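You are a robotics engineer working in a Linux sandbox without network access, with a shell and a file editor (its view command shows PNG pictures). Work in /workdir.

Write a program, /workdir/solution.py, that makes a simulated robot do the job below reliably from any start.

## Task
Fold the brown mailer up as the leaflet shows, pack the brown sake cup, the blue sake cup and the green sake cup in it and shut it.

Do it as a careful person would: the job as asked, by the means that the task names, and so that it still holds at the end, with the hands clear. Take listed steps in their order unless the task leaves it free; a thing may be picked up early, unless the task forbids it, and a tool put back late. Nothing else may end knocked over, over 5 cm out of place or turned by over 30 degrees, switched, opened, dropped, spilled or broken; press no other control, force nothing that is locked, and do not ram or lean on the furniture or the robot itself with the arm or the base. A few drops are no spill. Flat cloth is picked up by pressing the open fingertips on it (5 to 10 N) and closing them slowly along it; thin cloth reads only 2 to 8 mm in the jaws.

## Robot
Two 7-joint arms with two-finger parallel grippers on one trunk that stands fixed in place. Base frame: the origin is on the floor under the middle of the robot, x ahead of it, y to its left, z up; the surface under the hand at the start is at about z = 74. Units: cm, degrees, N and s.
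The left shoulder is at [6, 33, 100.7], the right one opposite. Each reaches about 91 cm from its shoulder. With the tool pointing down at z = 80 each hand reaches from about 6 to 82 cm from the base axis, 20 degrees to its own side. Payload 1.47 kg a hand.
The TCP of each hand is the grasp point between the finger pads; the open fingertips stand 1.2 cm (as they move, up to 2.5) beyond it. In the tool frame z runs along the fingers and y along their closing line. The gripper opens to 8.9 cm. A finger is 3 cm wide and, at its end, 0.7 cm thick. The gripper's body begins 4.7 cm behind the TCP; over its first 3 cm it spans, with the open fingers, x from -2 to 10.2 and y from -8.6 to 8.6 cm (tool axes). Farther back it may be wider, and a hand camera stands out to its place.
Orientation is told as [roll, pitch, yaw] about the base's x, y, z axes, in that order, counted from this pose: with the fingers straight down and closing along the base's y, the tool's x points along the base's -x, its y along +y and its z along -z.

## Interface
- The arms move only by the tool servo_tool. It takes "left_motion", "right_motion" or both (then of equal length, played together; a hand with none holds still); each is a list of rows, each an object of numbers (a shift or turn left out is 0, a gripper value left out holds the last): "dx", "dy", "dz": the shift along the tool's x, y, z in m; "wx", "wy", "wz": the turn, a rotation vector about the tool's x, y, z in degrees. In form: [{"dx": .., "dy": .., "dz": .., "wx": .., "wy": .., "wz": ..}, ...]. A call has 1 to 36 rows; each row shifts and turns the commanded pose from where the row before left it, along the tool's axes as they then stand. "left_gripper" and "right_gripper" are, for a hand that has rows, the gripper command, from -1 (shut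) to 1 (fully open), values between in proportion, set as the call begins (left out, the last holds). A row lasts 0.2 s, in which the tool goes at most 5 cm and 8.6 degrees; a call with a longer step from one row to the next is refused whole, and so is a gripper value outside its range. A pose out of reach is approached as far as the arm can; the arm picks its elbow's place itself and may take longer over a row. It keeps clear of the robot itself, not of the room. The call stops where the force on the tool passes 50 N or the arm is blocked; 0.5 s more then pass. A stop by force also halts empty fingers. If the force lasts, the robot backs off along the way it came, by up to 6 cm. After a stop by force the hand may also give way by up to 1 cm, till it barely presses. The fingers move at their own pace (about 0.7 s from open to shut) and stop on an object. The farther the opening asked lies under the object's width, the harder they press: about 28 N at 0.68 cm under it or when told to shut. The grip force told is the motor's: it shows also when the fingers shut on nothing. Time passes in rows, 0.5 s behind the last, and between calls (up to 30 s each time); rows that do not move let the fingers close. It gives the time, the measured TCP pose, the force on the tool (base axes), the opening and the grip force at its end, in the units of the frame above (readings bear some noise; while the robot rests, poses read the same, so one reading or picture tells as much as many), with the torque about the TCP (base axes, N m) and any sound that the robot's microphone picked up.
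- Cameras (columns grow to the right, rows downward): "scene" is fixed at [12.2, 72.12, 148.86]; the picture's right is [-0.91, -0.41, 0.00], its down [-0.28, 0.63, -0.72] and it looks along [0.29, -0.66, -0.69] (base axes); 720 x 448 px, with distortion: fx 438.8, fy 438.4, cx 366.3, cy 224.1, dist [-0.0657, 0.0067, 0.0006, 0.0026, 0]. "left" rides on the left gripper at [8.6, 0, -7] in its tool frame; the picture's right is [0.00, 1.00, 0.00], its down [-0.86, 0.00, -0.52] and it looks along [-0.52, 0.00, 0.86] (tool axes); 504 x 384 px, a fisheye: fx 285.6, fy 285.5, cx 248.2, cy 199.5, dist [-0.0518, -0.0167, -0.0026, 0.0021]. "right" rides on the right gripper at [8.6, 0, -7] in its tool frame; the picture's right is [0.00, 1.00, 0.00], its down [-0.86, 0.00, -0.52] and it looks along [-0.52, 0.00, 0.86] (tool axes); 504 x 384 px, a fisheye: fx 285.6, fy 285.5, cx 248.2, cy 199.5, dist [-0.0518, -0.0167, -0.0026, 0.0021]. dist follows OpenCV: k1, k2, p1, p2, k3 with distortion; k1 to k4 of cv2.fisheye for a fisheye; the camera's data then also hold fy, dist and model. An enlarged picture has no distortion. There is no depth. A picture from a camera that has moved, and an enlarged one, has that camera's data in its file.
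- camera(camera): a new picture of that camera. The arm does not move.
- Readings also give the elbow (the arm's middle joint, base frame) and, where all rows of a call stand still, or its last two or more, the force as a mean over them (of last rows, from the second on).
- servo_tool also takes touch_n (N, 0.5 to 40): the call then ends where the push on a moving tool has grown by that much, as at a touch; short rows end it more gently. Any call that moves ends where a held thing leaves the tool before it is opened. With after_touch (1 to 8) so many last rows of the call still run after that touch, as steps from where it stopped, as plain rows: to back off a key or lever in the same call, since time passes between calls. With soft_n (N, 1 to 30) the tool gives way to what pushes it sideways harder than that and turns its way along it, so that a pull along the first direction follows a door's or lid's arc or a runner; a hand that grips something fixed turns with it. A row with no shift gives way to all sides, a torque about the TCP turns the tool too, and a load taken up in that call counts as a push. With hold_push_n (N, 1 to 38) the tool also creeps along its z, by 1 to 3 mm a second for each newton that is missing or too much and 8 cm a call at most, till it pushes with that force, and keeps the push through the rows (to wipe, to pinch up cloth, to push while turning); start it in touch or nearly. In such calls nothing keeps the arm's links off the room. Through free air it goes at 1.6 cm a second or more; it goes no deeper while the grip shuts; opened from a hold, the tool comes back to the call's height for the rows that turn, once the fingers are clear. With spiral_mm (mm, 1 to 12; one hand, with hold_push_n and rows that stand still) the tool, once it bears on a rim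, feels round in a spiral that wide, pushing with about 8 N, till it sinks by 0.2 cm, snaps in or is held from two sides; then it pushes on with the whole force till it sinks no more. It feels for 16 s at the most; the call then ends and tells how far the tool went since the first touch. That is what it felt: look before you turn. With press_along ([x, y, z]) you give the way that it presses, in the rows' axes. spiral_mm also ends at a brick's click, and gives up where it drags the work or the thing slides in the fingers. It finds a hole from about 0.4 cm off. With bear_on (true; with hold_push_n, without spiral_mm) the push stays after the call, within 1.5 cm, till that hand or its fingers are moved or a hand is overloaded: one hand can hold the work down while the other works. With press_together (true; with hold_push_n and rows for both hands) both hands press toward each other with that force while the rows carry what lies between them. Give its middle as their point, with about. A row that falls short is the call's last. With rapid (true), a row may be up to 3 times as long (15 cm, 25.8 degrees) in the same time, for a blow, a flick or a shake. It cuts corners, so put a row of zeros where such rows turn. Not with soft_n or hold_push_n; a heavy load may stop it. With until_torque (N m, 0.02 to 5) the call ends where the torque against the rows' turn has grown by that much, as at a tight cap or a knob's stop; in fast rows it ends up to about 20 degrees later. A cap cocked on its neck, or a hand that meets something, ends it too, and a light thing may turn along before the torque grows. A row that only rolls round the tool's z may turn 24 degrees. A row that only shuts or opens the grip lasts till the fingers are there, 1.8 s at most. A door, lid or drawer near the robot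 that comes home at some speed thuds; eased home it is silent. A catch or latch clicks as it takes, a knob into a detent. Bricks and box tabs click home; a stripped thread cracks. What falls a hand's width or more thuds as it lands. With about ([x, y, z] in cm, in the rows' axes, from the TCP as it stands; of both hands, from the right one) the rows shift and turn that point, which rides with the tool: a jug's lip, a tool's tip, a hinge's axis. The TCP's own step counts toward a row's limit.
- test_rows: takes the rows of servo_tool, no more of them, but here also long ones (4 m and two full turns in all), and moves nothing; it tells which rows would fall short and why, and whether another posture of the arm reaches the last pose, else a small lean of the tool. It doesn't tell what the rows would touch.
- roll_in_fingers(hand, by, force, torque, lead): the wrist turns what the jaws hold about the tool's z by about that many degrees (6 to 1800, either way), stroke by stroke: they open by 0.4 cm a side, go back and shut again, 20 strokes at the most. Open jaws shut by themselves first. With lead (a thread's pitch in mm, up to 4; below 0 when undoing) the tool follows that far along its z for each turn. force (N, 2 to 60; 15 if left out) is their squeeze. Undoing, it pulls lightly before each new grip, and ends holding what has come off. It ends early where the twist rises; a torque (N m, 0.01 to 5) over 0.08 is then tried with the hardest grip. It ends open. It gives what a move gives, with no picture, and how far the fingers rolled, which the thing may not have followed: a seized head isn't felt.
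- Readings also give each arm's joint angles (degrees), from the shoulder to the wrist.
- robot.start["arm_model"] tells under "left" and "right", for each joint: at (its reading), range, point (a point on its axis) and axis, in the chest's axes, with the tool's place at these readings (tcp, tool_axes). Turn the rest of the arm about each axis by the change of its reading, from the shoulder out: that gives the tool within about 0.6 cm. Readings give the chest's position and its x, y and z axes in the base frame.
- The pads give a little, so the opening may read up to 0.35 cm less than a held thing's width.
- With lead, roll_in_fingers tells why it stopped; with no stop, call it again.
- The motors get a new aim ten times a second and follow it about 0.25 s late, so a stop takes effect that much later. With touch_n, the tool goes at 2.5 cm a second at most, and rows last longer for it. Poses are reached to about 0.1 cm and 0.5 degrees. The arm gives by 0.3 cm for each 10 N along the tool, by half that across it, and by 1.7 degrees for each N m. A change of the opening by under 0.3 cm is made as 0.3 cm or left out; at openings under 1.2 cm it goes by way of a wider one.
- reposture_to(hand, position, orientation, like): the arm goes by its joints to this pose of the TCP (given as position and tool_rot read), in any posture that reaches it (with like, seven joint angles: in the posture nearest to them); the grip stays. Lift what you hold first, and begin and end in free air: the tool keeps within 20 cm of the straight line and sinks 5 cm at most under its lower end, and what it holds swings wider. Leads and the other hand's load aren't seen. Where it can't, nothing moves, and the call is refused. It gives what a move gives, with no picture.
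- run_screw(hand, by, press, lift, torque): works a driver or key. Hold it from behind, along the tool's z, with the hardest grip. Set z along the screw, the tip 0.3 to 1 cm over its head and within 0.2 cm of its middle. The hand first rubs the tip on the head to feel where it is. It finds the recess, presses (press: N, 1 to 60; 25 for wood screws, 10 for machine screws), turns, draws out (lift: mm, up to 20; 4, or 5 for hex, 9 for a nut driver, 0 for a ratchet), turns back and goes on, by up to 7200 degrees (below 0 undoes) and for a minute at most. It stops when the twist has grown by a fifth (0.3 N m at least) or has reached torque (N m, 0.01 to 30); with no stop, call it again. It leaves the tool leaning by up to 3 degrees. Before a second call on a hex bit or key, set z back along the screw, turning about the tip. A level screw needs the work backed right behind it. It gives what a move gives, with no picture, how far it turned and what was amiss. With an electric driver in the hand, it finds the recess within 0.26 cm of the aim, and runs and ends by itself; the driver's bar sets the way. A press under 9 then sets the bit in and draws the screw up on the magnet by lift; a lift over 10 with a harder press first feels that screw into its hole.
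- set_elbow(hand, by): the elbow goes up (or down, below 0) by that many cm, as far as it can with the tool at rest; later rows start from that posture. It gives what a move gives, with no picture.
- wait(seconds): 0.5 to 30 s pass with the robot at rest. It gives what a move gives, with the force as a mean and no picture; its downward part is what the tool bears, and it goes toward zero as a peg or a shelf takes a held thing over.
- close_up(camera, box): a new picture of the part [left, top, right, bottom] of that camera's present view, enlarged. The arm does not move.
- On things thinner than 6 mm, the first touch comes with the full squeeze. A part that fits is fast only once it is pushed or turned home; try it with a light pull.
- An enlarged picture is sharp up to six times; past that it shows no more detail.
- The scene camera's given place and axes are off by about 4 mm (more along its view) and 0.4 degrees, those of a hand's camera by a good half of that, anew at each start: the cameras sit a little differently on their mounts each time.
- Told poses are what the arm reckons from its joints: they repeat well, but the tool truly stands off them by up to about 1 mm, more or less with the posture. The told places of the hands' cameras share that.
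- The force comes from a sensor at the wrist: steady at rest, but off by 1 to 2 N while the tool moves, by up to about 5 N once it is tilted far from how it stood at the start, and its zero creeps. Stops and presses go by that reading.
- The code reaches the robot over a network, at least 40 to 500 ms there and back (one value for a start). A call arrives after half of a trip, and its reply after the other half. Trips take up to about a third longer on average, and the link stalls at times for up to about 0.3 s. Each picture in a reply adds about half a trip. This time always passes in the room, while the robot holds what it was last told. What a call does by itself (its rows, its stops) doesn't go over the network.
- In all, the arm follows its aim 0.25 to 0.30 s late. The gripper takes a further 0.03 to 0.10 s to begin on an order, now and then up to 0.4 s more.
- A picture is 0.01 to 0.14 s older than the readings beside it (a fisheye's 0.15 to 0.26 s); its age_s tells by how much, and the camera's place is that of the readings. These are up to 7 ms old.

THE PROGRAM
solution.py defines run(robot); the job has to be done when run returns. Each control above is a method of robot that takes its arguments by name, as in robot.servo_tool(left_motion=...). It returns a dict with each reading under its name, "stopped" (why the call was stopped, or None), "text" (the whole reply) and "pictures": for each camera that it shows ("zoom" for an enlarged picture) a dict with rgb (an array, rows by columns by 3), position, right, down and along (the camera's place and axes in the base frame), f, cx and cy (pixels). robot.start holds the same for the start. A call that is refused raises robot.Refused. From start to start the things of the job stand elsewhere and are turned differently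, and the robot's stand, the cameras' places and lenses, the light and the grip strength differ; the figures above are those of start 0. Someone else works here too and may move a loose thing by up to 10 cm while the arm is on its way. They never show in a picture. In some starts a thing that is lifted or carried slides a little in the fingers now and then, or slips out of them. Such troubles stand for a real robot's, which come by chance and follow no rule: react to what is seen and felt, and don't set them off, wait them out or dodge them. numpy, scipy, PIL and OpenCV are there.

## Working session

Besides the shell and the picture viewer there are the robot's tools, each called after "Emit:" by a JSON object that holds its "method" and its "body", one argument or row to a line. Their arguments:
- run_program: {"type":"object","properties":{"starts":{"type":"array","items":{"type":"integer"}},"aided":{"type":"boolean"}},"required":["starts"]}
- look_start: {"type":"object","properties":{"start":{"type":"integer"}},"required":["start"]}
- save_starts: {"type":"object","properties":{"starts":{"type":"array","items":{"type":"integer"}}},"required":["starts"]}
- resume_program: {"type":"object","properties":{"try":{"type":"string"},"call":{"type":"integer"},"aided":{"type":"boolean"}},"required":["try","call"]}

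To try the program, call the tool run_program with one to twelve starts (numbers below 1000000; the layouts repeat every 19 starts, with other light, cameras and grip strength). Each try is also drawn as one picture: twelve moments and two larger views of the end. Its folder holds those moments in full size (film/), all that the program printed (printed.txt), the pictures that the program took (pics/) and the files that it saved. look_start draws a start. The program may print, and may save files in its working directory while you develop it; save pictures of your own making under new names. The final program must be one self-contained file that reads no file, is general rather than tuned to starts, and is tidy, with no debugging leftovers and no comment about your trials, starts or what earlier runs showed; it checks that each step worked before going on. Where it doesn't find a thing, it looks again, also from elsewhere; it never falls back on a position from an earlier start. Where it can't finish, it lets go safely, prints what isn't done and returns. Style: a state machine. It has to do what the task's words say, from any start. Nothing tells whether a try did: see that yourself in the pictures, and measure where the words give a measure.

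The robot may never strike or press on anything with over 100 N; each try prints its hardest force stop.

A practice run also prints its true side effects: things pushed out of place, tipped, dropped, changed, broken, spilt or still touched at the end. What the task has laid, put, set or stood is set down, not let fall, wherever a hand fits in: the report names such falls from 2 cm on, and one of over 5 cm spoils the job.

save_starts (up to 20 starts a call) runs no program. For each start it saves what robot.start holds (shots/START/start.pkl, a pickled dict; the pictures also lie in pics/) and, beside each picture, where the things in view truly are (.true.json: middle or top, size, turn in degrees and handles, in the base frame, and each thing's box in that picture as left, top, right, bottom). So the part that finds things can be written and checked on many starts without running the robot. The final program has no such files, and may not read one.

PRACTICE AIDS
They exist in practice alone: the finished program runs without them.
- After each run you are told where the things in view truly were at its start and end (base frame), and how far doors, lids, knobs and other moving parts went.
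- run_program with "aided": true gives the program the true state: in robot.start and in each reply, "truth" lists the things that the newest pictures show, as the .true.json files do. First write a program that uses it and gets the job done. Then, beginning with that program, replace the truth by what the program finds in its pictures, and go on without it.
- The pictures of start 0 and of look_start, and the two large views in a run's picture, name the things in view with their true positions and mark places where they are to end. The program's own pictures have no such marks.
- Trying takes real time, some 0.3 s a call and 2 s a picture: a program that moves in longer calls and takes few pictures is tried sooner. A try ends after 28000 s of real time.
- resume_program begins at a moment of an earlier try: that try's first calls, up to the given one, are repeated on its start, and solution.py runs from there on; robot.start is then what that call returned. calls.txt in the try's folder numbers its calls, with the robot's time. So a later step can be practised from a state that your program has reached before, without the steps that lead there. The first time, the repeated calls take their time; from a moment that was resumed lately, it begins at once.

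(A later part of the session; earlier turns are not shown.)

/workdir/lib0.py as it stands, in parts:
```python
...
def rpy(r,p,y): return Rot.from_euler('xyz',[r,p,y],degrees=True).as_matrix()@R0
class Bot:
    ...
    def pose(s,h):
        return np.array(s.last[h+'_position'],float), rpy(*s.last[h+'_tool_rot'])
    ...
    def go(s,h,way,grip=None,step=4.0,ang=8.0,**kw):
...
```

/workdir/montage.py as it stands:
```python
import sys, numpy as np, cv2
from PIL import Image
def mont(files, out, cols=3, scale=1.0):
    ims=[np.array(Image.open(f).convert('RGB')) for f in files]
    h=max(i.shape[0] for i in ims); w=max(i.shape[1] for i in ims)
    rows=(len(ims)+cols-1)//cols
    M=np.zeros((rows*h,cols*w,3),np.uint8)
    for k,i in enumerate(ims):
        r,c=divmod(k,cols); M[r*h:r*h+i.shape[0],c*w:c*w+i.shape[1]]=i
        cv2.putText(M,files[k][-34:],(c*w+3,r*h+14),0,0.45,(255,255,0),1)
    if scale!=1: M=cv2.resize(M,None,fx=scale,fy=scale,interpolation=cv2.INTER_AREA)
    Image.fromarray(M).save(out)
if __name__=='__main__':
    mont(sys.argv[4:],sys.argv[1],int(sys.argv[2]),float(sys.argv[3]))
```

View /workdir/tmp/m.png

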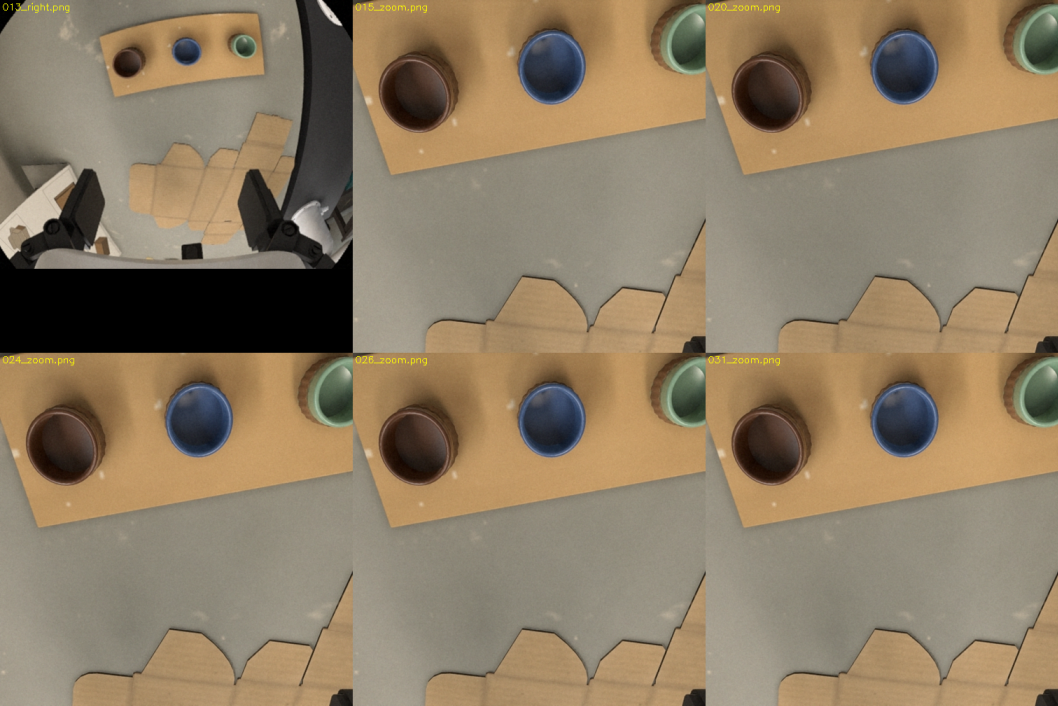

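```bash
cd /workdir; cat >> lib0.py <<'EOF'
def project(c,P):
    P=np.atleast_2d(np.array(P,float))-np.array(c['position'])
    X=np.stack([P@np.array(c['right']),P@np.array(c['down']),P@np.array(c['along'])],-1)
    x,y=X[:,0]/X[:,2],X[:,1]/X[:,2]
    d=c.get('dist')
    if d is not None and c.get('model')=='fisheye':
        r=np.hypot(X[:,0],X[:,1])+1e-12; t=np.arctan2(r,X[:,2])
        td=t*(1+d[0]*t**2+d[1]*t**4+d[2]*t**6+d[3]*t**8)
        x,y=X[:,0]/r*td,X[:,1]/r*td
    elif d is not None:
        r2=x*x+y*y; k=1+d[0]*r2+d[1]*r2**2+d[4]*r2**3
        x,y=x*k+2*d[2]*x*y+d[3]*(r2+2*x*x),y*k+d[2]*(r2+2*y*y)+2*d[3]*x*y
    return np.stack([c['cx']+c['f']*x,c['cy']+c.get('fy',c['f'])*y],-1)
def zoom_at(robot,cam,c,P,w):
    u,v=project(c,P)[0]
    H,W=c['rgb'].shape[:2]; h=w*H/W if cam=='scene' else w
    u=min(max(u,w/2),W-w/2); v=min(max(v,h/2),H-h/2)
    return robot.close_up(camera=cam,box=[int(u-w/2),int(v-h/2),int(u+w/2),int(v+h/2)])
EOF
cat lib0.py > solution.py; cat >> solution.py <<'EOF'
def run(robot):
    b=Bot(robot); c=robot.start['pictures']['scene']
    print(c['position'],c['along'])
    b.go('right',[([40,-35,105],rpy(0,0,0))])
    P=np.array([45,25,95.])
    v=P-np.array(c['position']); v/=np.linalg.norm(v)
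    x=v; y=np.cross([0,0,-1.],x); y/=np.linalg.norm(y); z=np.cross(x,y)
    R=np.stack([x,y,z],1)
    Rm=rpy(0,0,90)
    b.go('left',[(P,Rm),(P,R)])
    for o in (1,0,-1):
        b.go('left',[(P,R)]*3,grip=o)
        zoom_at(robot,'scene',c,P-z*4,200)
    zoom_at(robot,'scene',c,P,100)
    R2=R@Rot.from_euler('z',90,degrees=True).as_matrix()
    b.go('left',[(P,R2)])
    zoom_at(robot,'scene',c,P-z*4,200)
    b.go('left',[(P,R2)]*3,grip=1)
    zoom_at(robot,'scene',c,P-z*4,200)
    for p in ([36,15,104],[46,13,104],[50,10,104]):
        b.go('left',[(p,rpy(0,31,0))])
        cl=robot.camera(camera='left')['pictures']['left']
        for box in ([150,90,350,290],[60,100,260,300],[240,100,440,300]):
            robot.close_up(camera='left',box=box)
EOF
```

```text
(no output)
```

Emit:
{"method": "run_program", "body": {
  "starts": [5]
}}

```text
start 5: the program ran to its end; ended at 25 s after 28 calls; force stops 0; side effects: none; picture: runs/005_start5/film.png
truly, at the start (base frame, cm): brown mailer middle [32.7, 15.8, 74.1], turned -109.0 degrees; sake cup middle [49.9, -20.2, 76.8], turned -90.0 degrees; brown mailer inside top [33.1, 15.7, 74.3], turned -109.0 degrees; sake cup middle [41.4, -20.2, 76.8], turned -90.0 degrees; sake cup middle [32.9, -20.2, 76.8], turned -90.0 degrees; order board middle [41.4, -20.2, 74.4], turned -90.0 degrees; brown mailer back wall middle [40.6, 13.1, 74.1], turned to -0.0 degrees (shut 90.0, open 0.0); brown mailer lid middle [48.3, 10.5, 74.1], turned to -0.0 degrees (shut 90.0, open 0.0); brown mailer right lid wing middle [44.8, 0.1, 74.1], turned to 0.0 degrees (shut 90.0, open 0.0); brown mailer left back ear middle [44.2, 24.3, 74.1], turned to 0.0 degrees (shut 90.0, open 0.0); brown mailer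 left lid wing middle [51.8, 21.0, 74.1], turned to 0.0 degrees (shut 90.0, open 0.0); brown mailer tuck flap middle [55.7, 8.0, 74.1], turned to -0.0 degrees (shut 90.0, open 0.0); brown mailer left outer wall middle [36.9, 28.1, 74.1], turned to -0.0 degrees (shut 90.0, open 0.0); brown mailer right back ear middle [36.7, 2.1, 74.1], turned to 0.0 degrees (shut 90.0, open 0.0); brown mailer left wall top middle [38.0, 31.4, 74.1], turned to -0.0 degrees (shut 90.0, open 0.0); brown mailer front wall middle [24.9, 18.5, 74.1], turned to 0.0 degrees (shut 90.0, open 0.0)
truly, at the end (base frame, cm): brown mailer middle [32.7, 15.8, 74.1], turned -109.0 degrees; sake cup middle [49.9, -20.2, 76.8], turned -90.0 degrees; brown mailer inside top [33.1, 15.7, 74.3], turned -109.0 degrees; sake cup middle [41.4, -20.2, 76.8], turned -90.0 degrees; sake cup middle [32.9, -20.2, 76.8], turned -90.0 degrees; brown mailer lid middle [48.3, 10.5, 74.1], turned to -0.0 degrees (shut 90.0, open 0.0); brown mailer tuck flap middle [55.7, 8.0, 74.1], turned to -0.0 degrees (shut 90.0, open 0.0); brown mailer back wall middle [40.6, 13.1, 74.1], turned to -0.0 degrees (shut 90.0, open 0.0); brown mailer left lid wing middle [51.8, 21.0, 74.1], turned to 0.0 degrees (shut 90.0, open 0.0); brown mailer right lid wing middle [44.8, 0.1, 74.1], turned to 0.0 degrees (shut 90.0, open 0.0); brown mailer left back ear middle [44.2, 24.3, 74.1], turned to 0.0 degrees (shut 90.0, open 0.0); brown mailer right back ear middle [36.7, 2.1, 74.1], turned to 0.0 degrees (shut 90.0, open 0.0); order board middle [41.4, -20.2, 74.4], turned -90.0 degrees; brown mailer left outer wall middle [36.9, 28.1, 74.1], turned to -0.0 degrees (shut 90.0, open 0.0); brown mailer right outer wall middle [28.6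, 3.5, 74.1], turned to -0.0 degrees (shut 90.0, open 0.0); mailer leaflet middle [81.3, 17.9, 87.3], turned -94.0 degrees
truly, parts that move: brown mailer back wall turns from 90 (shut) to 0 (open) degrees: -0 at the start, -0 to -0 on the way, -0 at the end; brown mailer lid turns from 90 (shut) to 0 (open) degrees: -0 at the start, -0 to -0 on the way, -0 at the end; brown mailer right lid wing turns from 90 (shut) to 0 (open) degrees: 0 at the start, 0 to 0 on the way, 0 at the end; brown mailer left back ear turns from 90 (shut) to 0 (open) degrees: 0 at the start, 0 to 0 on the way, 0 at the end; brown mailer left lid wing turns from 90 (shut) to 0 (open) degrees: 0 at the start, 0 to 0 on the way, 0 at the end; brown mailer tuck flap turns from 90 (shut) to 0 (open) degrees: -0 at the start, -0 to -0 on the way, -0 at the end; brown mailer left outer wall turns from 90 (shut) to 0 (open) degrees: -0 at the start, -0 to -0 on the way, -0 at the end; brown mailer right back ear turns from 90 (shut) to 0 (open) degrees: 0 at the start, 0 to 0 on the way, 0 at the end
[ 28.53  83.77 136.64] [ 0.1543 -0.8055 -0.5721]
right 1.8 [39.98, -35.0, 105.04] [0.3, -0.3, -0.1] F [-0.2, -0.3, 0.2] o 8.9 J [58.0, -42.8, -43.7, 127.5, -27.9, 86.3, -155.3] None
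left 5.9 [45.01, 24.99, 95.1] [-0.2, -34.2, 105.7] F [-1.0, -0.4, 0.6] o 8.9 J [27.5, 4.3, -1.3, 116.2, -24.9, 84.3, -40.1] None
left 7.2 [44.99, 25.05, 94.88] [0.0, -34.4, 105.5] F [-0.7, -0.6, 0.2] o 8.9 J [27.5, 4.6, -1.3, 116.3, -25.0, 84.2, -40.1] None
left 8.8 [45.02, 24.97, 95.03] [0.4, -34.4, 105.7] F [-0.7, -0.6, 0.3] o 4.42 J [27.5, 4.9, -1.3, 115.7, -24.7, 84.7, -40.2] None
left 10.5 [44.99, 25.0, 95.04] [-0.3, -34.4, 105.5] F [-0.6, -0.6, 0.3] o 0.0 J [27.6, 4.3, -1.3, 116.4, -25.1, 84.2, -40.1] None
left 14.2 [44.99, 24.97, 95.01] [34.3, 0.1, 15.8] F [-0.4, -0.8, 0.1] o 0.0 J [24.2, 4.6, 2.0, 116.1, -24.9, 84.5, -129.9] None
left 15.8 [45.0, 24.99, 95.03] [34.3, 0.0, 15.9] F [-0.7, -0.6, 0.3] o 8.9 J [24.2, 4.6, 2.0, 116.0, -25.0, 84.5, -129.8] None
left 18.1 [35.99, 15.15, 104.01] [-0.2, 31.0, -0.4] F [-0.1, -0.1, 0.0] o 8.9 J [21.6, -1.5, 0.7, 106.3, 11.6, 103.9, -158.2] None
left 20.8 [45.99, 12.99, 103.98] [-0.1, 31.1, 0.2] F [-0.2, -0.4, 0.3] o 8.9 J [19.8, 19.4, 0.4, 79.8, 11.1, 109.9, -158.4] None
left 23.2 [49.99, 9.96, 104.06] [-0.1, 31.0, -0.3] F [0.2, -0.1, 0.4] o 8.9 J [22.6, 31.9, -1.8, 61.0, 12.8, 115.9, -156.8] None
```

```bash
cd /workdir/runs/005_start5/pics; f=($(ls *zoom.png)); python3 /workdir/montage.py /workdir/tmp/m.png 3 0.85 ${f[@]:0:6}; cat ${f[0]%.png}.json
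```

```text
{"position": [28.53, 83.77, 136.64], "right": [-0.9822, -0.1881, 0.0], "down": [-0.1076, 0.5619, -0.8202], "along": [0.1543, -0.8055, -0.5721], "f": 1707.6, "cx": 488.0, "cy": 335.3, "age_s": 0.083}
```

View /workdir/tmp/m.png

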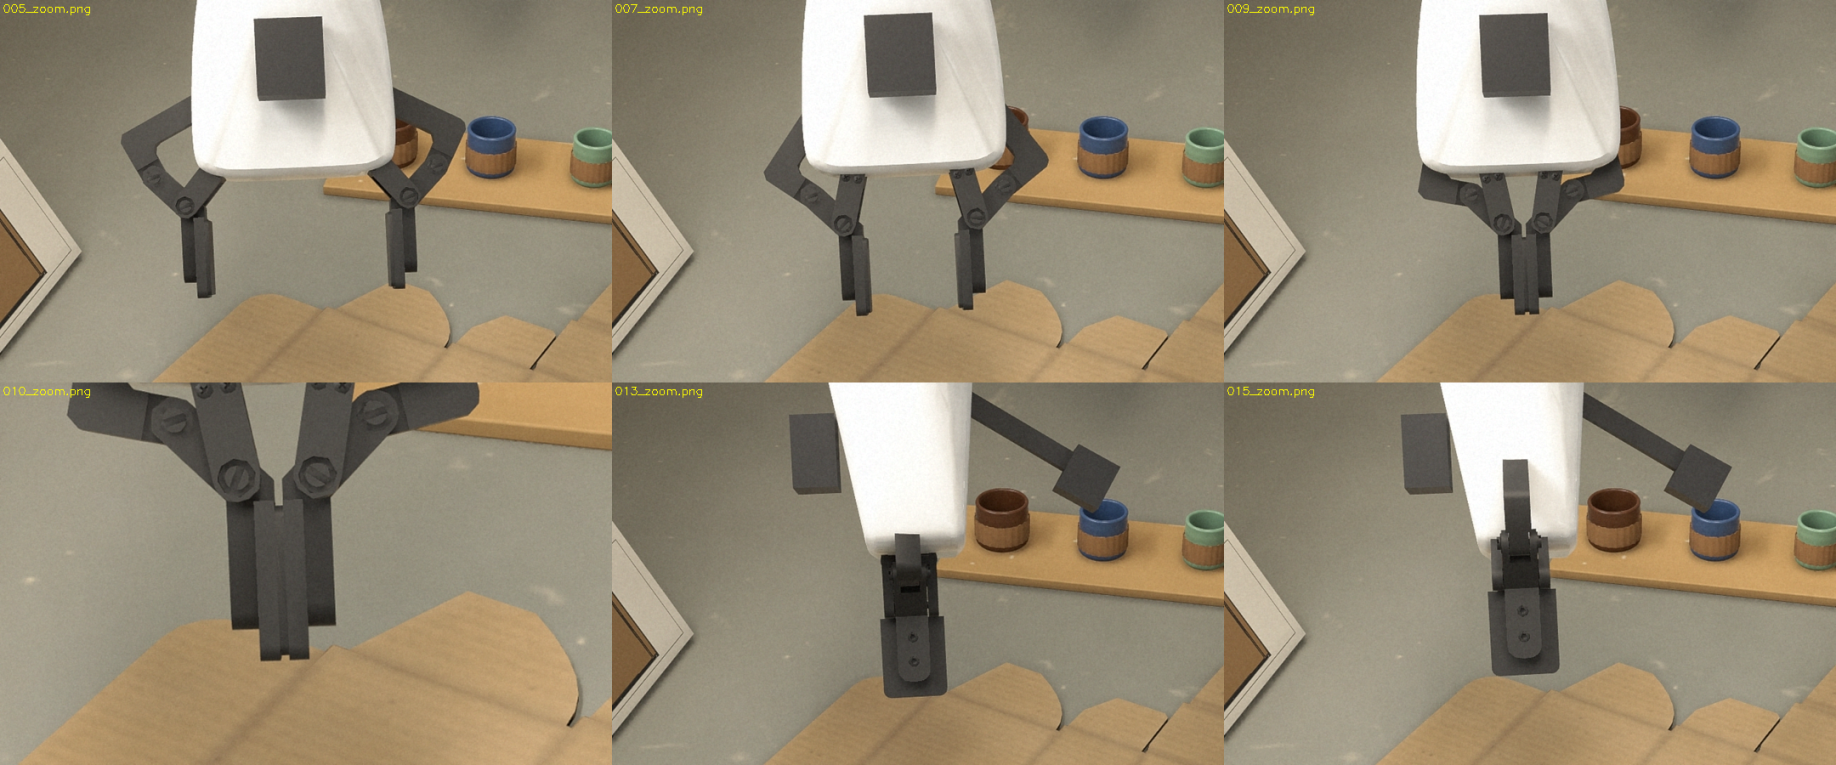

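```bash
cd /workdir; cat > rect.py <<'EOF'
import numpy as np, json, glob, cv2
from PIL import Image
from lib0 import project
def load(f):
    c=json.load(open(f[:-4]+'.json')); c['rgb']=np.array(Image.open(f).convert('RGB')); return c
def rect(c,ctr,yaw,z=74.3,res=0.04,ur=(-13,29),vr=(-25,25)):
    a=np.radians(yaw); U=np.array([np.cos(a),np.sin(a),0]); V=np.array([-np.sin(a),np.cos(a),0])
    us=np.arange(ur[1],ur[0],-res); vs=np.arange(vr[1],vr[0],-res)
    P=np.array([ctr[0],ctr[1],z])+us[:,None,None]*U+vs[None,:,None]*V
    uv=project(c,P.reshape(-1,3)).reshape(len(us),len(vs),2).astype(np.float32)
    return cv2.remap(c['rgb'],uv[...,0],uv[...,1],cv2.INTER_CUBIC)
if __name__=='__main__':
    fs=sorted(glob.glob('runs/005_start5/pics/*zoom.png'))[6:]
    out=None
    for f in fs[::-1]:
        r=rect(load(f),(32.7,15.8),-18.7)
        m=cv2.erode((r.sum(2)>0).astype(np.uint8),np.ones((9,9)))>0
        if out is None: out=r.copy()
        else:
            if f in fs[:3]: m[:520]=False
            out[m]=r[m]
    for u in range(-12,29,2):
        y=int((29-u)/0.04); cv2.line(out,(0,y),(1250,y),(0,0,255) if u%10==0 else (90,90,200),1) if u%10==0 else None; cv2.putText(out,str(u),(0,y+4),0,0.4,(255,255,0),1)
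    for v in range(-24,25,2):
        x=int((25-v)/0.04); cv2.line(out,(x,0),(x,1050),(0,0,255),1) if v%10==0 else None; cv2.putText(out,str(v),(x-6,12),0,0.4,(255,255,0),1)
    Image.fromarray(out).save('tmp/m.png')
EOF
python3 rect.py
python3 - <<'EOF'
import json,numpy as np,collections
D=collections.defaultdict(list)
for i in range(19):
    T={}
    for c in ['scene','left','right']:
        for t in json.load(open(f'shots/{i}/pics/000_{c}.true.json'))['things']: T[t['name']]=t
    m=T['brown mailer']; C=np.array(m['centre'])
    # yaw from far parts
    if 'brown mailer tuck flap' in T: d=np.array(T['brown mailer tuck flap']['handles'][0])-C
    else: continue
    a=np.arctan2(d[1],d[0]); U=np.array([np.cos(a),np.sin(a),0]); V=np.array([-np.sin(a),np.cos(a),0])
    for n,t in T.items():
        if 'mailer' in n and 'leaflet' not in n:
            for k in ('centre','pivot','handles','top'):
                if k in t:
                    p=np.array(t[k]).reshape(-1,3)[0]-C; D[n,k].append([p@U,p@V])
for k in sorted(D): print(k,np.round(np.mean(D[k],0),2),np.round(np.std(D[k],0),2),len(D[k]))
EOF
```

```text
('brown mailer', 'centre') [0. 0.] [0. 0.] 13
('brown mailer back wall', 'centre') [ 8.32 -0.02] [0.04 0.02] 13
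('brown mailer back wall', 'pivot') [ 5.15 -0.01] [0.04 0.02] 13
('brown mailer front wall', 'centre') [-8.27 -0.01] [0.04 0.04] 7
('brown mailer front wall', 'pivot') [-5.15 -0.01] [0.05 0.05] 7
('brown mailer inside', 'top') [ 0.4 -0. ] [0.03 0.03] 13
('brown mailer left back ear', 'centre') [ 8.15 11.74] [0.04 0.03] 12
('brown mailer left back ear', 'handles') [ 7.77 13.43] [0.04 0.02] 12
('brown mailer left back ear', 'pivot') [8.38 9.48] [0.04 0.03] 12
('brown mailer left inner wall', 'centre') [ 0.   19.85] [0.02 0.02] 2
('brown mailer left inner wall', 'handles') [1.000e-02 2.223e+01] [0.07 0.01] 2
('brown mailer left inner wall', 'pivot') [-1.000e-02  1.682e+01] [0.02 0.01] 2
('brown mailer left lid wing', 'centre') [16.43 11.01] [0.05 0.03] 11
('brown mailer left lid wing', 'handles') [17.4  13.29] [0.06 0.03] 11
('brown mailer left lid wing', 'pivot') [16.28  8.69] [0.05 0.02] 11
('brown mailer left outer wall', 'centre') [-1.0e-02  1.3e+01] [0.05 0.03] 9
('brown mailer left outer wall', 'pivot') [0.01 9.83] [0.03 0.03] 9
('brown mailer left wall top', 'centre') [1.000e-02 1.648e+01] [0.03 0.03] 5
('brown mailer left wall top', 'pivot') [ 0.   16.14] [0.05 0.04] 5
('brown mailer lid', 'centre') [ 1.646e+01 -1.000e-02] [0.04 0.04] 13
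('brown mailer lid', 'pivot') [ 1.146e+01 -1.000e-02] [0.04 0.02] 13
('brown mailer right back ear', 'centre') [  8.18 -11.76] [0.05 0.04] 13
('brown mailer right back ear', 'handles') [  7.78 -13.46] [0.04 0.03] 13
('brown mailer right back ear', 'pivot') [ 8.37 -9.5 ] [0.04 0.03] 13
('brown mailer right front ear', 'centre') [ -8.12 -11.8 ] [0.02 0.01] 2
('brown mailer right front ear', 'handles') [ -7.73 -13.46] [0.03 0.01] 2
('brown mailer right front ear', 'pivot') [-8.35 -9.56] [0.02 0.  ] 2
('brown mailer right inner wall', 'centre') [  0.03 -19.91] [0.04 0.03] 5
('brown mailer right inner wall', 'handles') [ -0.   -22.25] [0.06 0.02] 5
('brown mailer right inner wall', 'pivot') [ 1.000e-02 -1.684e+01] [0.03 0.02] 5
('brown mailer right lid wing', 'centre') [ 16.43 -11.01] [0.05 0.04] 13
('brown mailer right lid wing', 'handles') [ 17.43 -13.3 ] [0.05 0.03] 13
('brown mailer right lid wing', 'pivot') [16.27 -8.71] [0.04 0.03] 13
('brown mailer right outer wall', 'centre') [ -0.   -13.03] [0.04 0.04] 9
('brown mailer right outer wall', 'pivot') [ 0.   -9.83] [0.05 0.04] 9
('brown mailer right wall top', 'centre') [-1.000e-02 -1.653e+01] [0.01 0.02] 3
('brown mailer right wall top', 'pivot') [  0.04 -16.13] [0.02 0.02] 3
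('brown mailer tuck flap', 'centre') [ 2.422e+01 -1.000e-02] [0.04 0.03] 13
('brown mailer tuck flap', 'handles') [26.23  0.  ] [0.05 0.  ] 13
('brown mailer tuck flap', 'pivot') [ 2.141e+01 -2.000e-02] [0.05 0.03] 13
```

View /workdir/tmp/m.png

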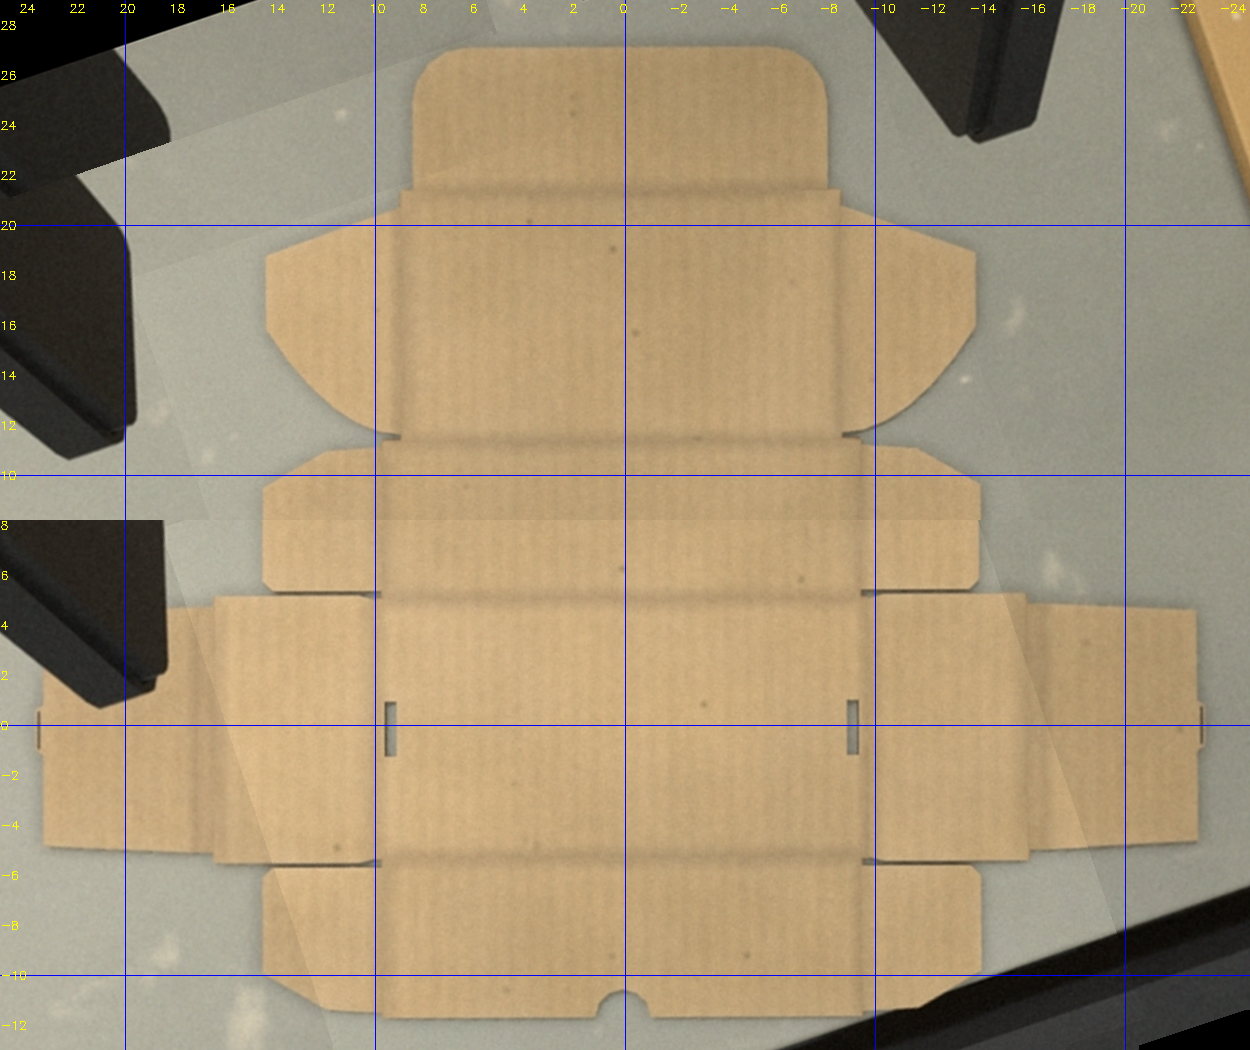

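```bash
cd /workdir; cat >> lib0.py <<'EOF'
SHORT={'right':'R','left':'L','back':'b','front':'f','ear':'e','wall':'','outer':'out','inner':'in','top':'top','lid':'lid','wing':'w','tuck':'tuck','flap':''}
def truth(robot,cams=('scene',),tag=''):
    T={}
    for c in cams:
        r=robot.camera(camera=c)
        for t in r.get('truth',[]): T[t['name']]=t
    m=T.get('brown mailer')
    print('  T',tag,(m['centre'],m['yaw'],m['tilt']) if m else None,' '.join(''.join(SHORT[w] for w in n.split()[2:])+'=%.0f'%t['now'] for n,t in sorted(T.items()) if 'now' in t))
    return T
class Frame:
    def __init__(s,T):
        T={t['name']:t for t in T} if isinstance(T,list) else T
        m=T['brown mailer']; s.yaw=m['yaw']+90; s.c=np.array([m['centre'][0],m['centre'][1],74.0])
        s.R=Rot.from_euler('z',s.yaw,degrees=True).as_matrix()
    def p(s,u,v,z): return s.c+s.R@np.array([u,v,z])
    def tip(s,u,v,z,r=0,p=0,y=0,L=2.45):
        R=s.R@rpy(r,p,y); return s.p(u,v,z)-R[:,2]*L,R
EOF
cat lib0.py > solution.py; cat >> solution.py <<'EOF'
def run(robot):
    b=Bot(robot); F=Frame(robot.start['truth'])
    b.go('left',[F.tip(0,2,10),F.tip(0,2,1.2)],grip=-1)
    b.go('left',[F.tip(0,2,-0.3)],touch_n=3,step=0.2)
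    r=robot.wait(seconds=1); print(r['left_position'],r['left_contact_force'])
    b.go('left',[b.pose('left')]*5,hold_push_n=8,bear_on=True)
    b.go('right',[F.tip(0,-25,14),F.tip(0,-25,1)],grip=-1)
    b.go('right',[F.tip(0,-25,-0.5)],touch_n=2,step=0.2)
    r=robot.wait(seconds=1); print(r['right_position'],r['right_contact_force'],r['left_contact_force'])
    b.go('right',[b.pose('right')]*3)
    b.go('right',[b.pose('right')]*3)
    z0=b.pose('right')[0][2]-2.45-74
    print('z0',z0)
    b.go('right',[F.tip(0,-25,z0+0.06)])
    b.go('right',[F.tip(0,-23,z0+0.06)],touch_n=3,step=0.1)
    p=F.R.T@(b.pose('right')[0]-F.c); print(p)
    v0=p[1]
    truth(robot)
    for dz,dv in ((0.3,0.1),(0.8,0.2),(1.5,0.4),(2.5,0.8),(4,1.6),(6,3.0),(8,6),(8,9),(7,12)):
        b.go('right',[F.tip(0,v0+dv,z0+dz)],step=0.3)
        print(b.last['left_contact_force'])
        truth(robot)
    b.go('right',[F.tip(0,-20,12)])
    truth(robot)
    robot.wait(seconds=10)
    truth(robot)
EOF
cat > show.sh <<'EOF'
#!/bin/bash
d=$(ls -d /workdir/runs/* | sort | tail -1); echo $d; cut -c1-${1:-220} $d/printed.txt
EOF
chmod +x show.sh
```

```text
(no output)
```

Emit:
{"method": "run_program", "body": {
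  "starts": [2],
  "aided": true
}}

```text
start 2: the program ran to its end; ended at 57 s after 34 calls; force stops 0; side effects: cup box is still touched; picture: runs/006_start2/film.png
truly, at the start (base frame, cm): brown mailer middle [37.4, 18.8, 74.1], turned -91.0 degrees; sake cup middle [47.8, -20.5, 76.8], turned -82.0 degrees; brown mailer inside top [37.8, 18.8, 74.3], turned -91.0 degrees; sake cup middle [39.4, -21.7, 76.8], turned -82.0 degrees; sake cup middle [30.9, -22.8, 76.8], turned -82.0 degrees; order board middle [39.4, -21.7, 74.4], turned -82.0 degrees; brown mailer back wall middle [45.7, 18.6, 74.1], turned to -0.0 degrees (shut 90.0, open 0.0); brown mailer left back ear middle [45.8, 30.4, 74.1], turned to 0.0 degrees (shut 90.0, open 0.0); brown mailer lid middle [53.9, 18.5, 74.1], turned to -0.0 degrees (shut 90.0, open 0.0); brown mailer left lid wing middle [54.0, 29.5, 74.1], turned to 0.0 degrees (shut 90.0, open 0.0); brown mailer left outer wall middle [37.6, 31.8, 74.1], turned to -0.0 degrees (shut 90.0, open 0.0); brown mailer left wall top middle [37.7, 35.3, 74.1], turned to -0.0 degrees (shut 90.0, open 0.0); brown mailer right back ear middle [45.4, 6.9, 74.1], turned to 0.0 degrees (shut 90.0, open 0.0); brown mailer tuck flap middle [61.6, 18.4, 74.1], turned to -0.0 degrees (shut 90.0, open 0.0); brown mailer front wall middle [29.1, 18.9, 74.1], turned to 0.0 degrees (shut 90.0, open 0.0); brown mailer right lid wing middle [53.7, 7.5, 74.1], turned to 0.0 degrees (shut 90.0, open 0.0)
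truly, at the end (base frame, cm): brown mailer middle [37.5, 18.8, 74.1], turned -91.0 degrees; sake cup middle [47.8, -20.5, 76.8], turned -82.0 degrees; brown mailer inside top [37.9, 18.8, 74.3], turned -91.0 degrees; sake cup middle [39.4, -21.7, 76.8], turned -82.0 degrees; sake cup middle [30.9, -22.8, 76.8], turned -82.0 degrees; brown mailer front wall middle [29.2, 18.9, 74.2], turned to 0.0 degrees (shut 90.0, open 0.0); brown mailer back wall middle [45.8, 18.6, 74.1], turned to -0.0 degrees (shut 90.0, open 0.0); brown mailer left outer wall middle [37.7, 31.8, 74.2], turned to 0.0 degrees (shut 90.0, open 0.0); brown mailer left back ear middle [45.8, 30.4, 74.2], turned to 0.0 degrees (shut 90.0, open 0.0); brown mailer left front ear middle [29.5, 30.7, 74.2], turned to 0.0 degrees (shut 90.0, open 0.0); brown mailer right inner wall middle [37.2, -1.1, 74.2], turned to -0.0 degrees (shut 90.0, open 0.0); brown mailer right wall top middle [37.2, 2.3, 74.2], turned to -0.0 degrees (shut 90.0, open 0.0); brown mailer left wall top middle [37.8, 35.3, 74.2], turned to -0.0 degrees (shut 90.0, open 0.0); brown mailer right outer wall middle [37.3, 5.8, 74.2], turned to 0.0 degrees (shut 90.0, open 0.0); brown mailer right back ear middle [45.4, 6.9, 74.2], turned to 0.0 degrees (shut 90.0, open 0.0); brown mailer right front ear middle [29.1, 7.2, 74.2], turned to 0.0 degrees (shut 90.0, open 0.0)
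truly, parts that move: brown mailer back wall turns from 90 (shut) to 0 (open) degrees: -0 at the start, -0 to -0 on the way, -0 at the end; brown mailer left back ear turns from 90 (shut) to 0 (open) degrees: 0 at the start, 0 to 0 on the way, 0 at the end; brown mailer lid turns from 90 (shut) to 0 (open) degrees: -0 at the start, -0 to -0 on the way, 0 at the end; brown mailer left lid wing turns from 90 (shut) to 0 (open) degrees: 0 at the start, 0 to 0 on the way, 0 at the end; brown mailer left outer wall turns from 90 (shut) to 0 (open) degrees: -0 at the start, -0 to -0 on the way, 0 at the end; brown mailer left wall top turns from 90 (shut) to 0 (open) degrees: -0 at the start, -0 to -0 on the way, -0 at the end; brown mailer right back ear turns from 90 (shut) to 0 (open) degrees: 0 at the start, 0 to 0 on the way, 0 at the end; brown mailer tuck flap turns from 90 (shut) to 0 (open) degrees: -0 at the start, -0 to -0 on the way, -0 at the end
-155.1] None
[-1.5, 0.0, 8.6]
  T  ([37.5, 18.8, 74.1], -91.0, 0) b=-0 f=0 Lbe=0 Lfe=0 Lout=0 Ltop=-0 Rbe=0 Rfe=0 Rin=-0 Rout=0 Rtop=-0
right 24.6 [37.06, -4.79, 77.21] [0.0, -0.1, -0.8] F [0.0, -0.1, 0.1] o 0.0 J [88.9, 17.2, -44.6, 138.7, 23.5, 30.9, -154.1] None
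[-1.6, -0.1, 8.6]
  T  ([37.5, 18.8, 74.1], -91.0, 0) b=-0 f=0 Lbe=0 Lfe=0 Lout=0 Ltop=-0 Rbe=0 Rfe=0 Rin=-0 Rout=0 Rtop=-0
right 26.3 [36.96, -4.67, 77.95] [-0.1, -0.2, -1.3] F [0.1, 0.0, 0.1] o 0.0 J [90.0, 15.9, -45.8, 138.7, 21.6, 31.8, -152.0] None
[-1.4, -0.3, 8.5]
  T  ([37.5, 18.8, 74.1], -91.0, 0) b=-0 f=0 Lbe=0 Lfe=0 Lout=0 Ltop=-0 Rbe=0 Rfe=0 Rin=-0 Rout=0 Rtop=-0
right 28.2 [36.97, -4.22, 78.9] [0.3, 0.2, -0.9] F [0.0, 0.0, 0.2] o 0.0 J [90.4, 14.5, -46.4, 138.1, 20.0, 33.3, -151.1] None
[-1.5, -0.1, 8.4]
  T  ([37.5, 18.8, 74.1], -91.0, 0) b=-0 f=0 Lbe=0 Lfe=0 Lout=0 Ltop=-0 Rbe=0 Rfe=0 Rin=-0 Rout=0 Rtop=-0
right 30.4 [37.09, -3.43, 80.43] [0.1, -0.3, -0.9] F [0.1, -0.1, 0.3] o 0.0 J [92.2, 12.6, -47.9, 136.8, 16.0, 35.5, -147.2] None
[-1.5, -0.2, 8.7]
  T  ([37.5, 18.8, 74.1], -91.0, 0) b=-0 f=0 Lbe=0 Lfe=0 Lout=0 Ltop=-0 Rbe=0 Rfe=0 Rin=-0 Rout=0 Rtop=-0
right 33.3 [36.99, -2.03, 82.39] [-0.3, 0.1, -0.9] F [0.0, -0.1, 0.1] o 0.0 J [93.4, 11.2, -48.4, 133.9, 12.9, 39.7, -143.5] None
[-1.4, 0.0, 8.3]
  T  ([37.5, 18.8, 74.1], -91.0, 0) b=-0 f=0 Lbe=0 Lfe=0 Lout=0 Ltop=-0 Rbe=0 Rfe=0 Rin=-0 Rout=0 Rtop=-0
right 36.9 [37.04, 0.94, 84.45] [0.0, -0.2, -1.4] F [0.0, -0.1, 0.3] o 0.0 J [93.8, 12.0, -46.9, 128.7, 12.5, 43.6, -140.2] None
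[-1.2, -0.3, 8.2]
  T  ([37.5, 18.8, 74.1], -91.0, 0) b=-0 f=0 Lbe=0 Lfe=0 Lout=0 Ltop=-0 Rbe=0 Rfe=0 Rin=-0 Rout=0 Rtop=-0
right 40.2 [37.05, 3.94, 84.45] [0.3, 0.2, -1.0] F [0.0, -0.1, 0.3] o 0.0 J [94.1, 17.0, -45.8, 123.4, 17.5, 45.9, -141.9] None
[-1.4, -0.3, 8.7]
  T  ([37.5, 18.8, 74.1], -91.0, 0) b=-0 f=0 Lbe=0 Lfe=0 Lout=0 Ltop=-0 Rbe=0 Rfe=0 Rin=-0 Rout=0 Rtop=-0
right 43.5 [37.29, 6.85, 83.45] [-0.4, 0.1, -1.0] F [0.2, 0.0, 0.4] o 0.0 J [91.7, 22.9, -42.3, 117.5, 20.6, 47.4, -141.6] None
[-1.4, -0.6, 9.0]
  T  ([37.5, 18.8, 74.1], -91.0, 0) b=-0 f=0 Lbe=0 Lfe=0 Lout=0 Ltop=-0 Rbe=0 Rfe=0 Rin=-0 Rout=0 Rtop=-0
right 45.3 [37.02, -1.23, 88.39] [-0.1, -0.2, -0.8] F [-0.1, 0.0, 0.2] o 0.0 J [97.7, 2.3, -52.2, 129.9, 2.2, 48.6, -135.1] None
  T  ([37.5, 18.8, 74.1], -91.0, 0) b=-0 f=0 Lbe=0 Lfe=0 Lout=0 Ltop=-0 Rbe=0 Rfe=0 Rin=-0 Rout=0 Rtop=-0
  T  ([37.5, 18.8, 74.1], -91.0, 0) b=-0 f=0 Lbe=0 Lfe=0 Lout=0 Ltop=-0 Rbe=0 Rfe=0 Rin=-0 Rout=0 Rtop=-0
```

```bash
cd /workdir; ./show.sh | head -18
```

```text
/workdir/runs/006_start2
left 2.3 [37.44, 20.83, 77.66] [0.1, 0.3, -0.7] F [0.0, 0.2, -0.5] o 0.0 J [80.3, -2.1, -59.9, 155.9, -4.3, 25.5, -156.4] None
left 4.4 [37.45, 20.77, 76.72] [-0.3, -0.2, -1.2] F [0.8, -0.1, 0.7] o 0.0 J [81.1, 1.4, -59.3, 156.5, 3.6, 22.6, -162.7] stopped in row 7 (left hand): the force on the tool changed by as much as was asked; the commanded
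[37.44, 20.77, 76.72] [0.7, -0.3, 0.9]
left 7.9 [37.48, 20.77, 76.69] [-0.3, 0.0, -1.2] F [-3.3, 1.4, 10.2] o 0.0 J [81.0, 1.8, -59.1, 156.2, 4.6, 22.8, -163.4] None
right 10.5 [36.92, -6.2, 77.43] [-0.2, 0.0, -0.8] F [0.0, -0.1, 0.2] o 0.0 J [90.4, 15.4, -47.3, 140.8, 22.2, 30.6, -154.4] None
right 12.9 [37.01, -6.22, 76.42] [-0.2, -0.1, -0.8] F [0.1, 0.0, 0.4] o 0.0 J [88.2, 17.3, -44.7, 140.6, 25.0, 29.3, -156.5] stopped in row 8 (right hand): the force on the tool changed by as much as was asked; the comma
[37.01, -6.22, 76.42] [0.1, -0.1, 0.2] [-1.5, -0.1, 8.6]
right 15.9 [37.01, -6.22, 76.42] [-0.2, -0.1, -0.8] F [0.2, -0.1, 0.3] o 0.0 J [88.2, 17.3, -44.7, 140.6, 25.0, 29.3, -156.5] None
right 17.3 [37.01, -6.22, 76.42] [-0.2, -0.1, -0.8] F [0.1, 0.0, 0.2] o 0.0 J [88.2, 17.3, -44.7, 140.6, 25.0, 29.3, -156.5] None
z0 -0.030000000000001137
right 18.2 [37.01, -6.23, 76.43] [0.2, 0.3, -1.3] F [0.1, 0.0, 0.4] o 0.0 J [87.7, 17.2, -44.5, 140.5, 25.7, 29.5, -156.8] None
right 21.7 [37.01, -5.04, 76.61] [0.2, 0.3, -1.3] F [0.4, 0.1, 1.9] o 0.0 J [87.7, 18.1, -43.5, 138.9, 25.7, 30.4, -155.6] stopped in row 14 (right hand): the force on the tool changed by as much as was asked; the comman
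[  0.02612477 -23.84317549   2.61      ]
  T  ([37.5, 18.8, 74.1], -91.0, 0) b=-0 f=0 Lbe=0 Lfe=0 Lout=0 Ltop=-0 Rbe=0 Rfe=0 Rin=-0 Rout=0 Rtop=-0
right 23.0 [36.93, -5.03, 76.63] [-0.1, -0.1, -0.9] F [0.7, -0.7, 1.4] o 0.0 J [88.4, 18.0, -43.9, 139.2, 24.9, 30.0, -155.1] None
[-1.5, 0.0, 8.6]
  T  ([37.5, 18.8, 74.1], -91.0, 0) b=-0 f=0 Lbe=0 Lfe=0 Lout=0 Ltop=-0 Rbe=0 Rfe=0 Rin=-0 Rout=0 Rtop=-0
```

```bash
cd /workdir; ./show.sh 600 | sed -n 3p | cut -c100-; cat lib0.py > solution.py; cat >> solution.py <<'EOF'
def run(robot):
    b=Bot(robot); F=Frame(robot.start['truth'])
    b.go('right',[F.tip(0,-27,14),F.tip(0,-27,3)],grip=-1)
    def st(tag,rows,**k):
        b.last=L=robot.servo_tool(right_motion=rows,**k); print(tag,L['time_s'],L['right_position'],L['right_tool_rot'],L['right_contact_force'],L['right_ft_torque'],(L['stopped'] or '')[:0])
    def w():
        b.last=L=robot.wait(seconds=1); print('  wait',L['right_position'],L['right_tool_rot'],L['right_contact_force'])
    w()
    for i in range(4): st('dy.05',[dict(dy=0.0005)])
    w()
    for i in range(4): st('dy-.05',[dict(dy=-0.0005)])
    w()
    for i in range(2): st('dy.5',[dict(dy=0.005)]); w()
    for i in range(2): st('dy-.5',[dict(dy=-0.005)]); w()
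    for i in range(3): st('dz.5',[dict(dz=0.005)])
    st('dz1',[dict(dz=0.005)]*2+[{}]*3)
    for i in range(9): st('dz.1',[dict(dz=0.001)]+[{}]*2)
    w()
    st('zero',[{}]*3)
    st('dy',[dict(dy=0.001)]*5)
    st('dy',[dict(dy=0.001)]*5)
    print(b.last['text'])
    for i in range(5): st('dz-.1',[dict(dz=-0.001)]+[{}]*2)
    st('up',[dict(dz=-0.01)])
    st('hp',[dict(dz=0.004)]*2+[{}]*8,hold_push_n=2)
    print(b.last['text'])
    st('hp',[dict(dy=-0.002)]*8,hold_push_n=2)
    w()
EOF
```

```text
.5, 3.6, 22.6, -162.7] stopped in row 7 (left hand): the force on the tool changed by as much as was asked; the commanded pose now lies on the row's line, as far along as the tool got
```

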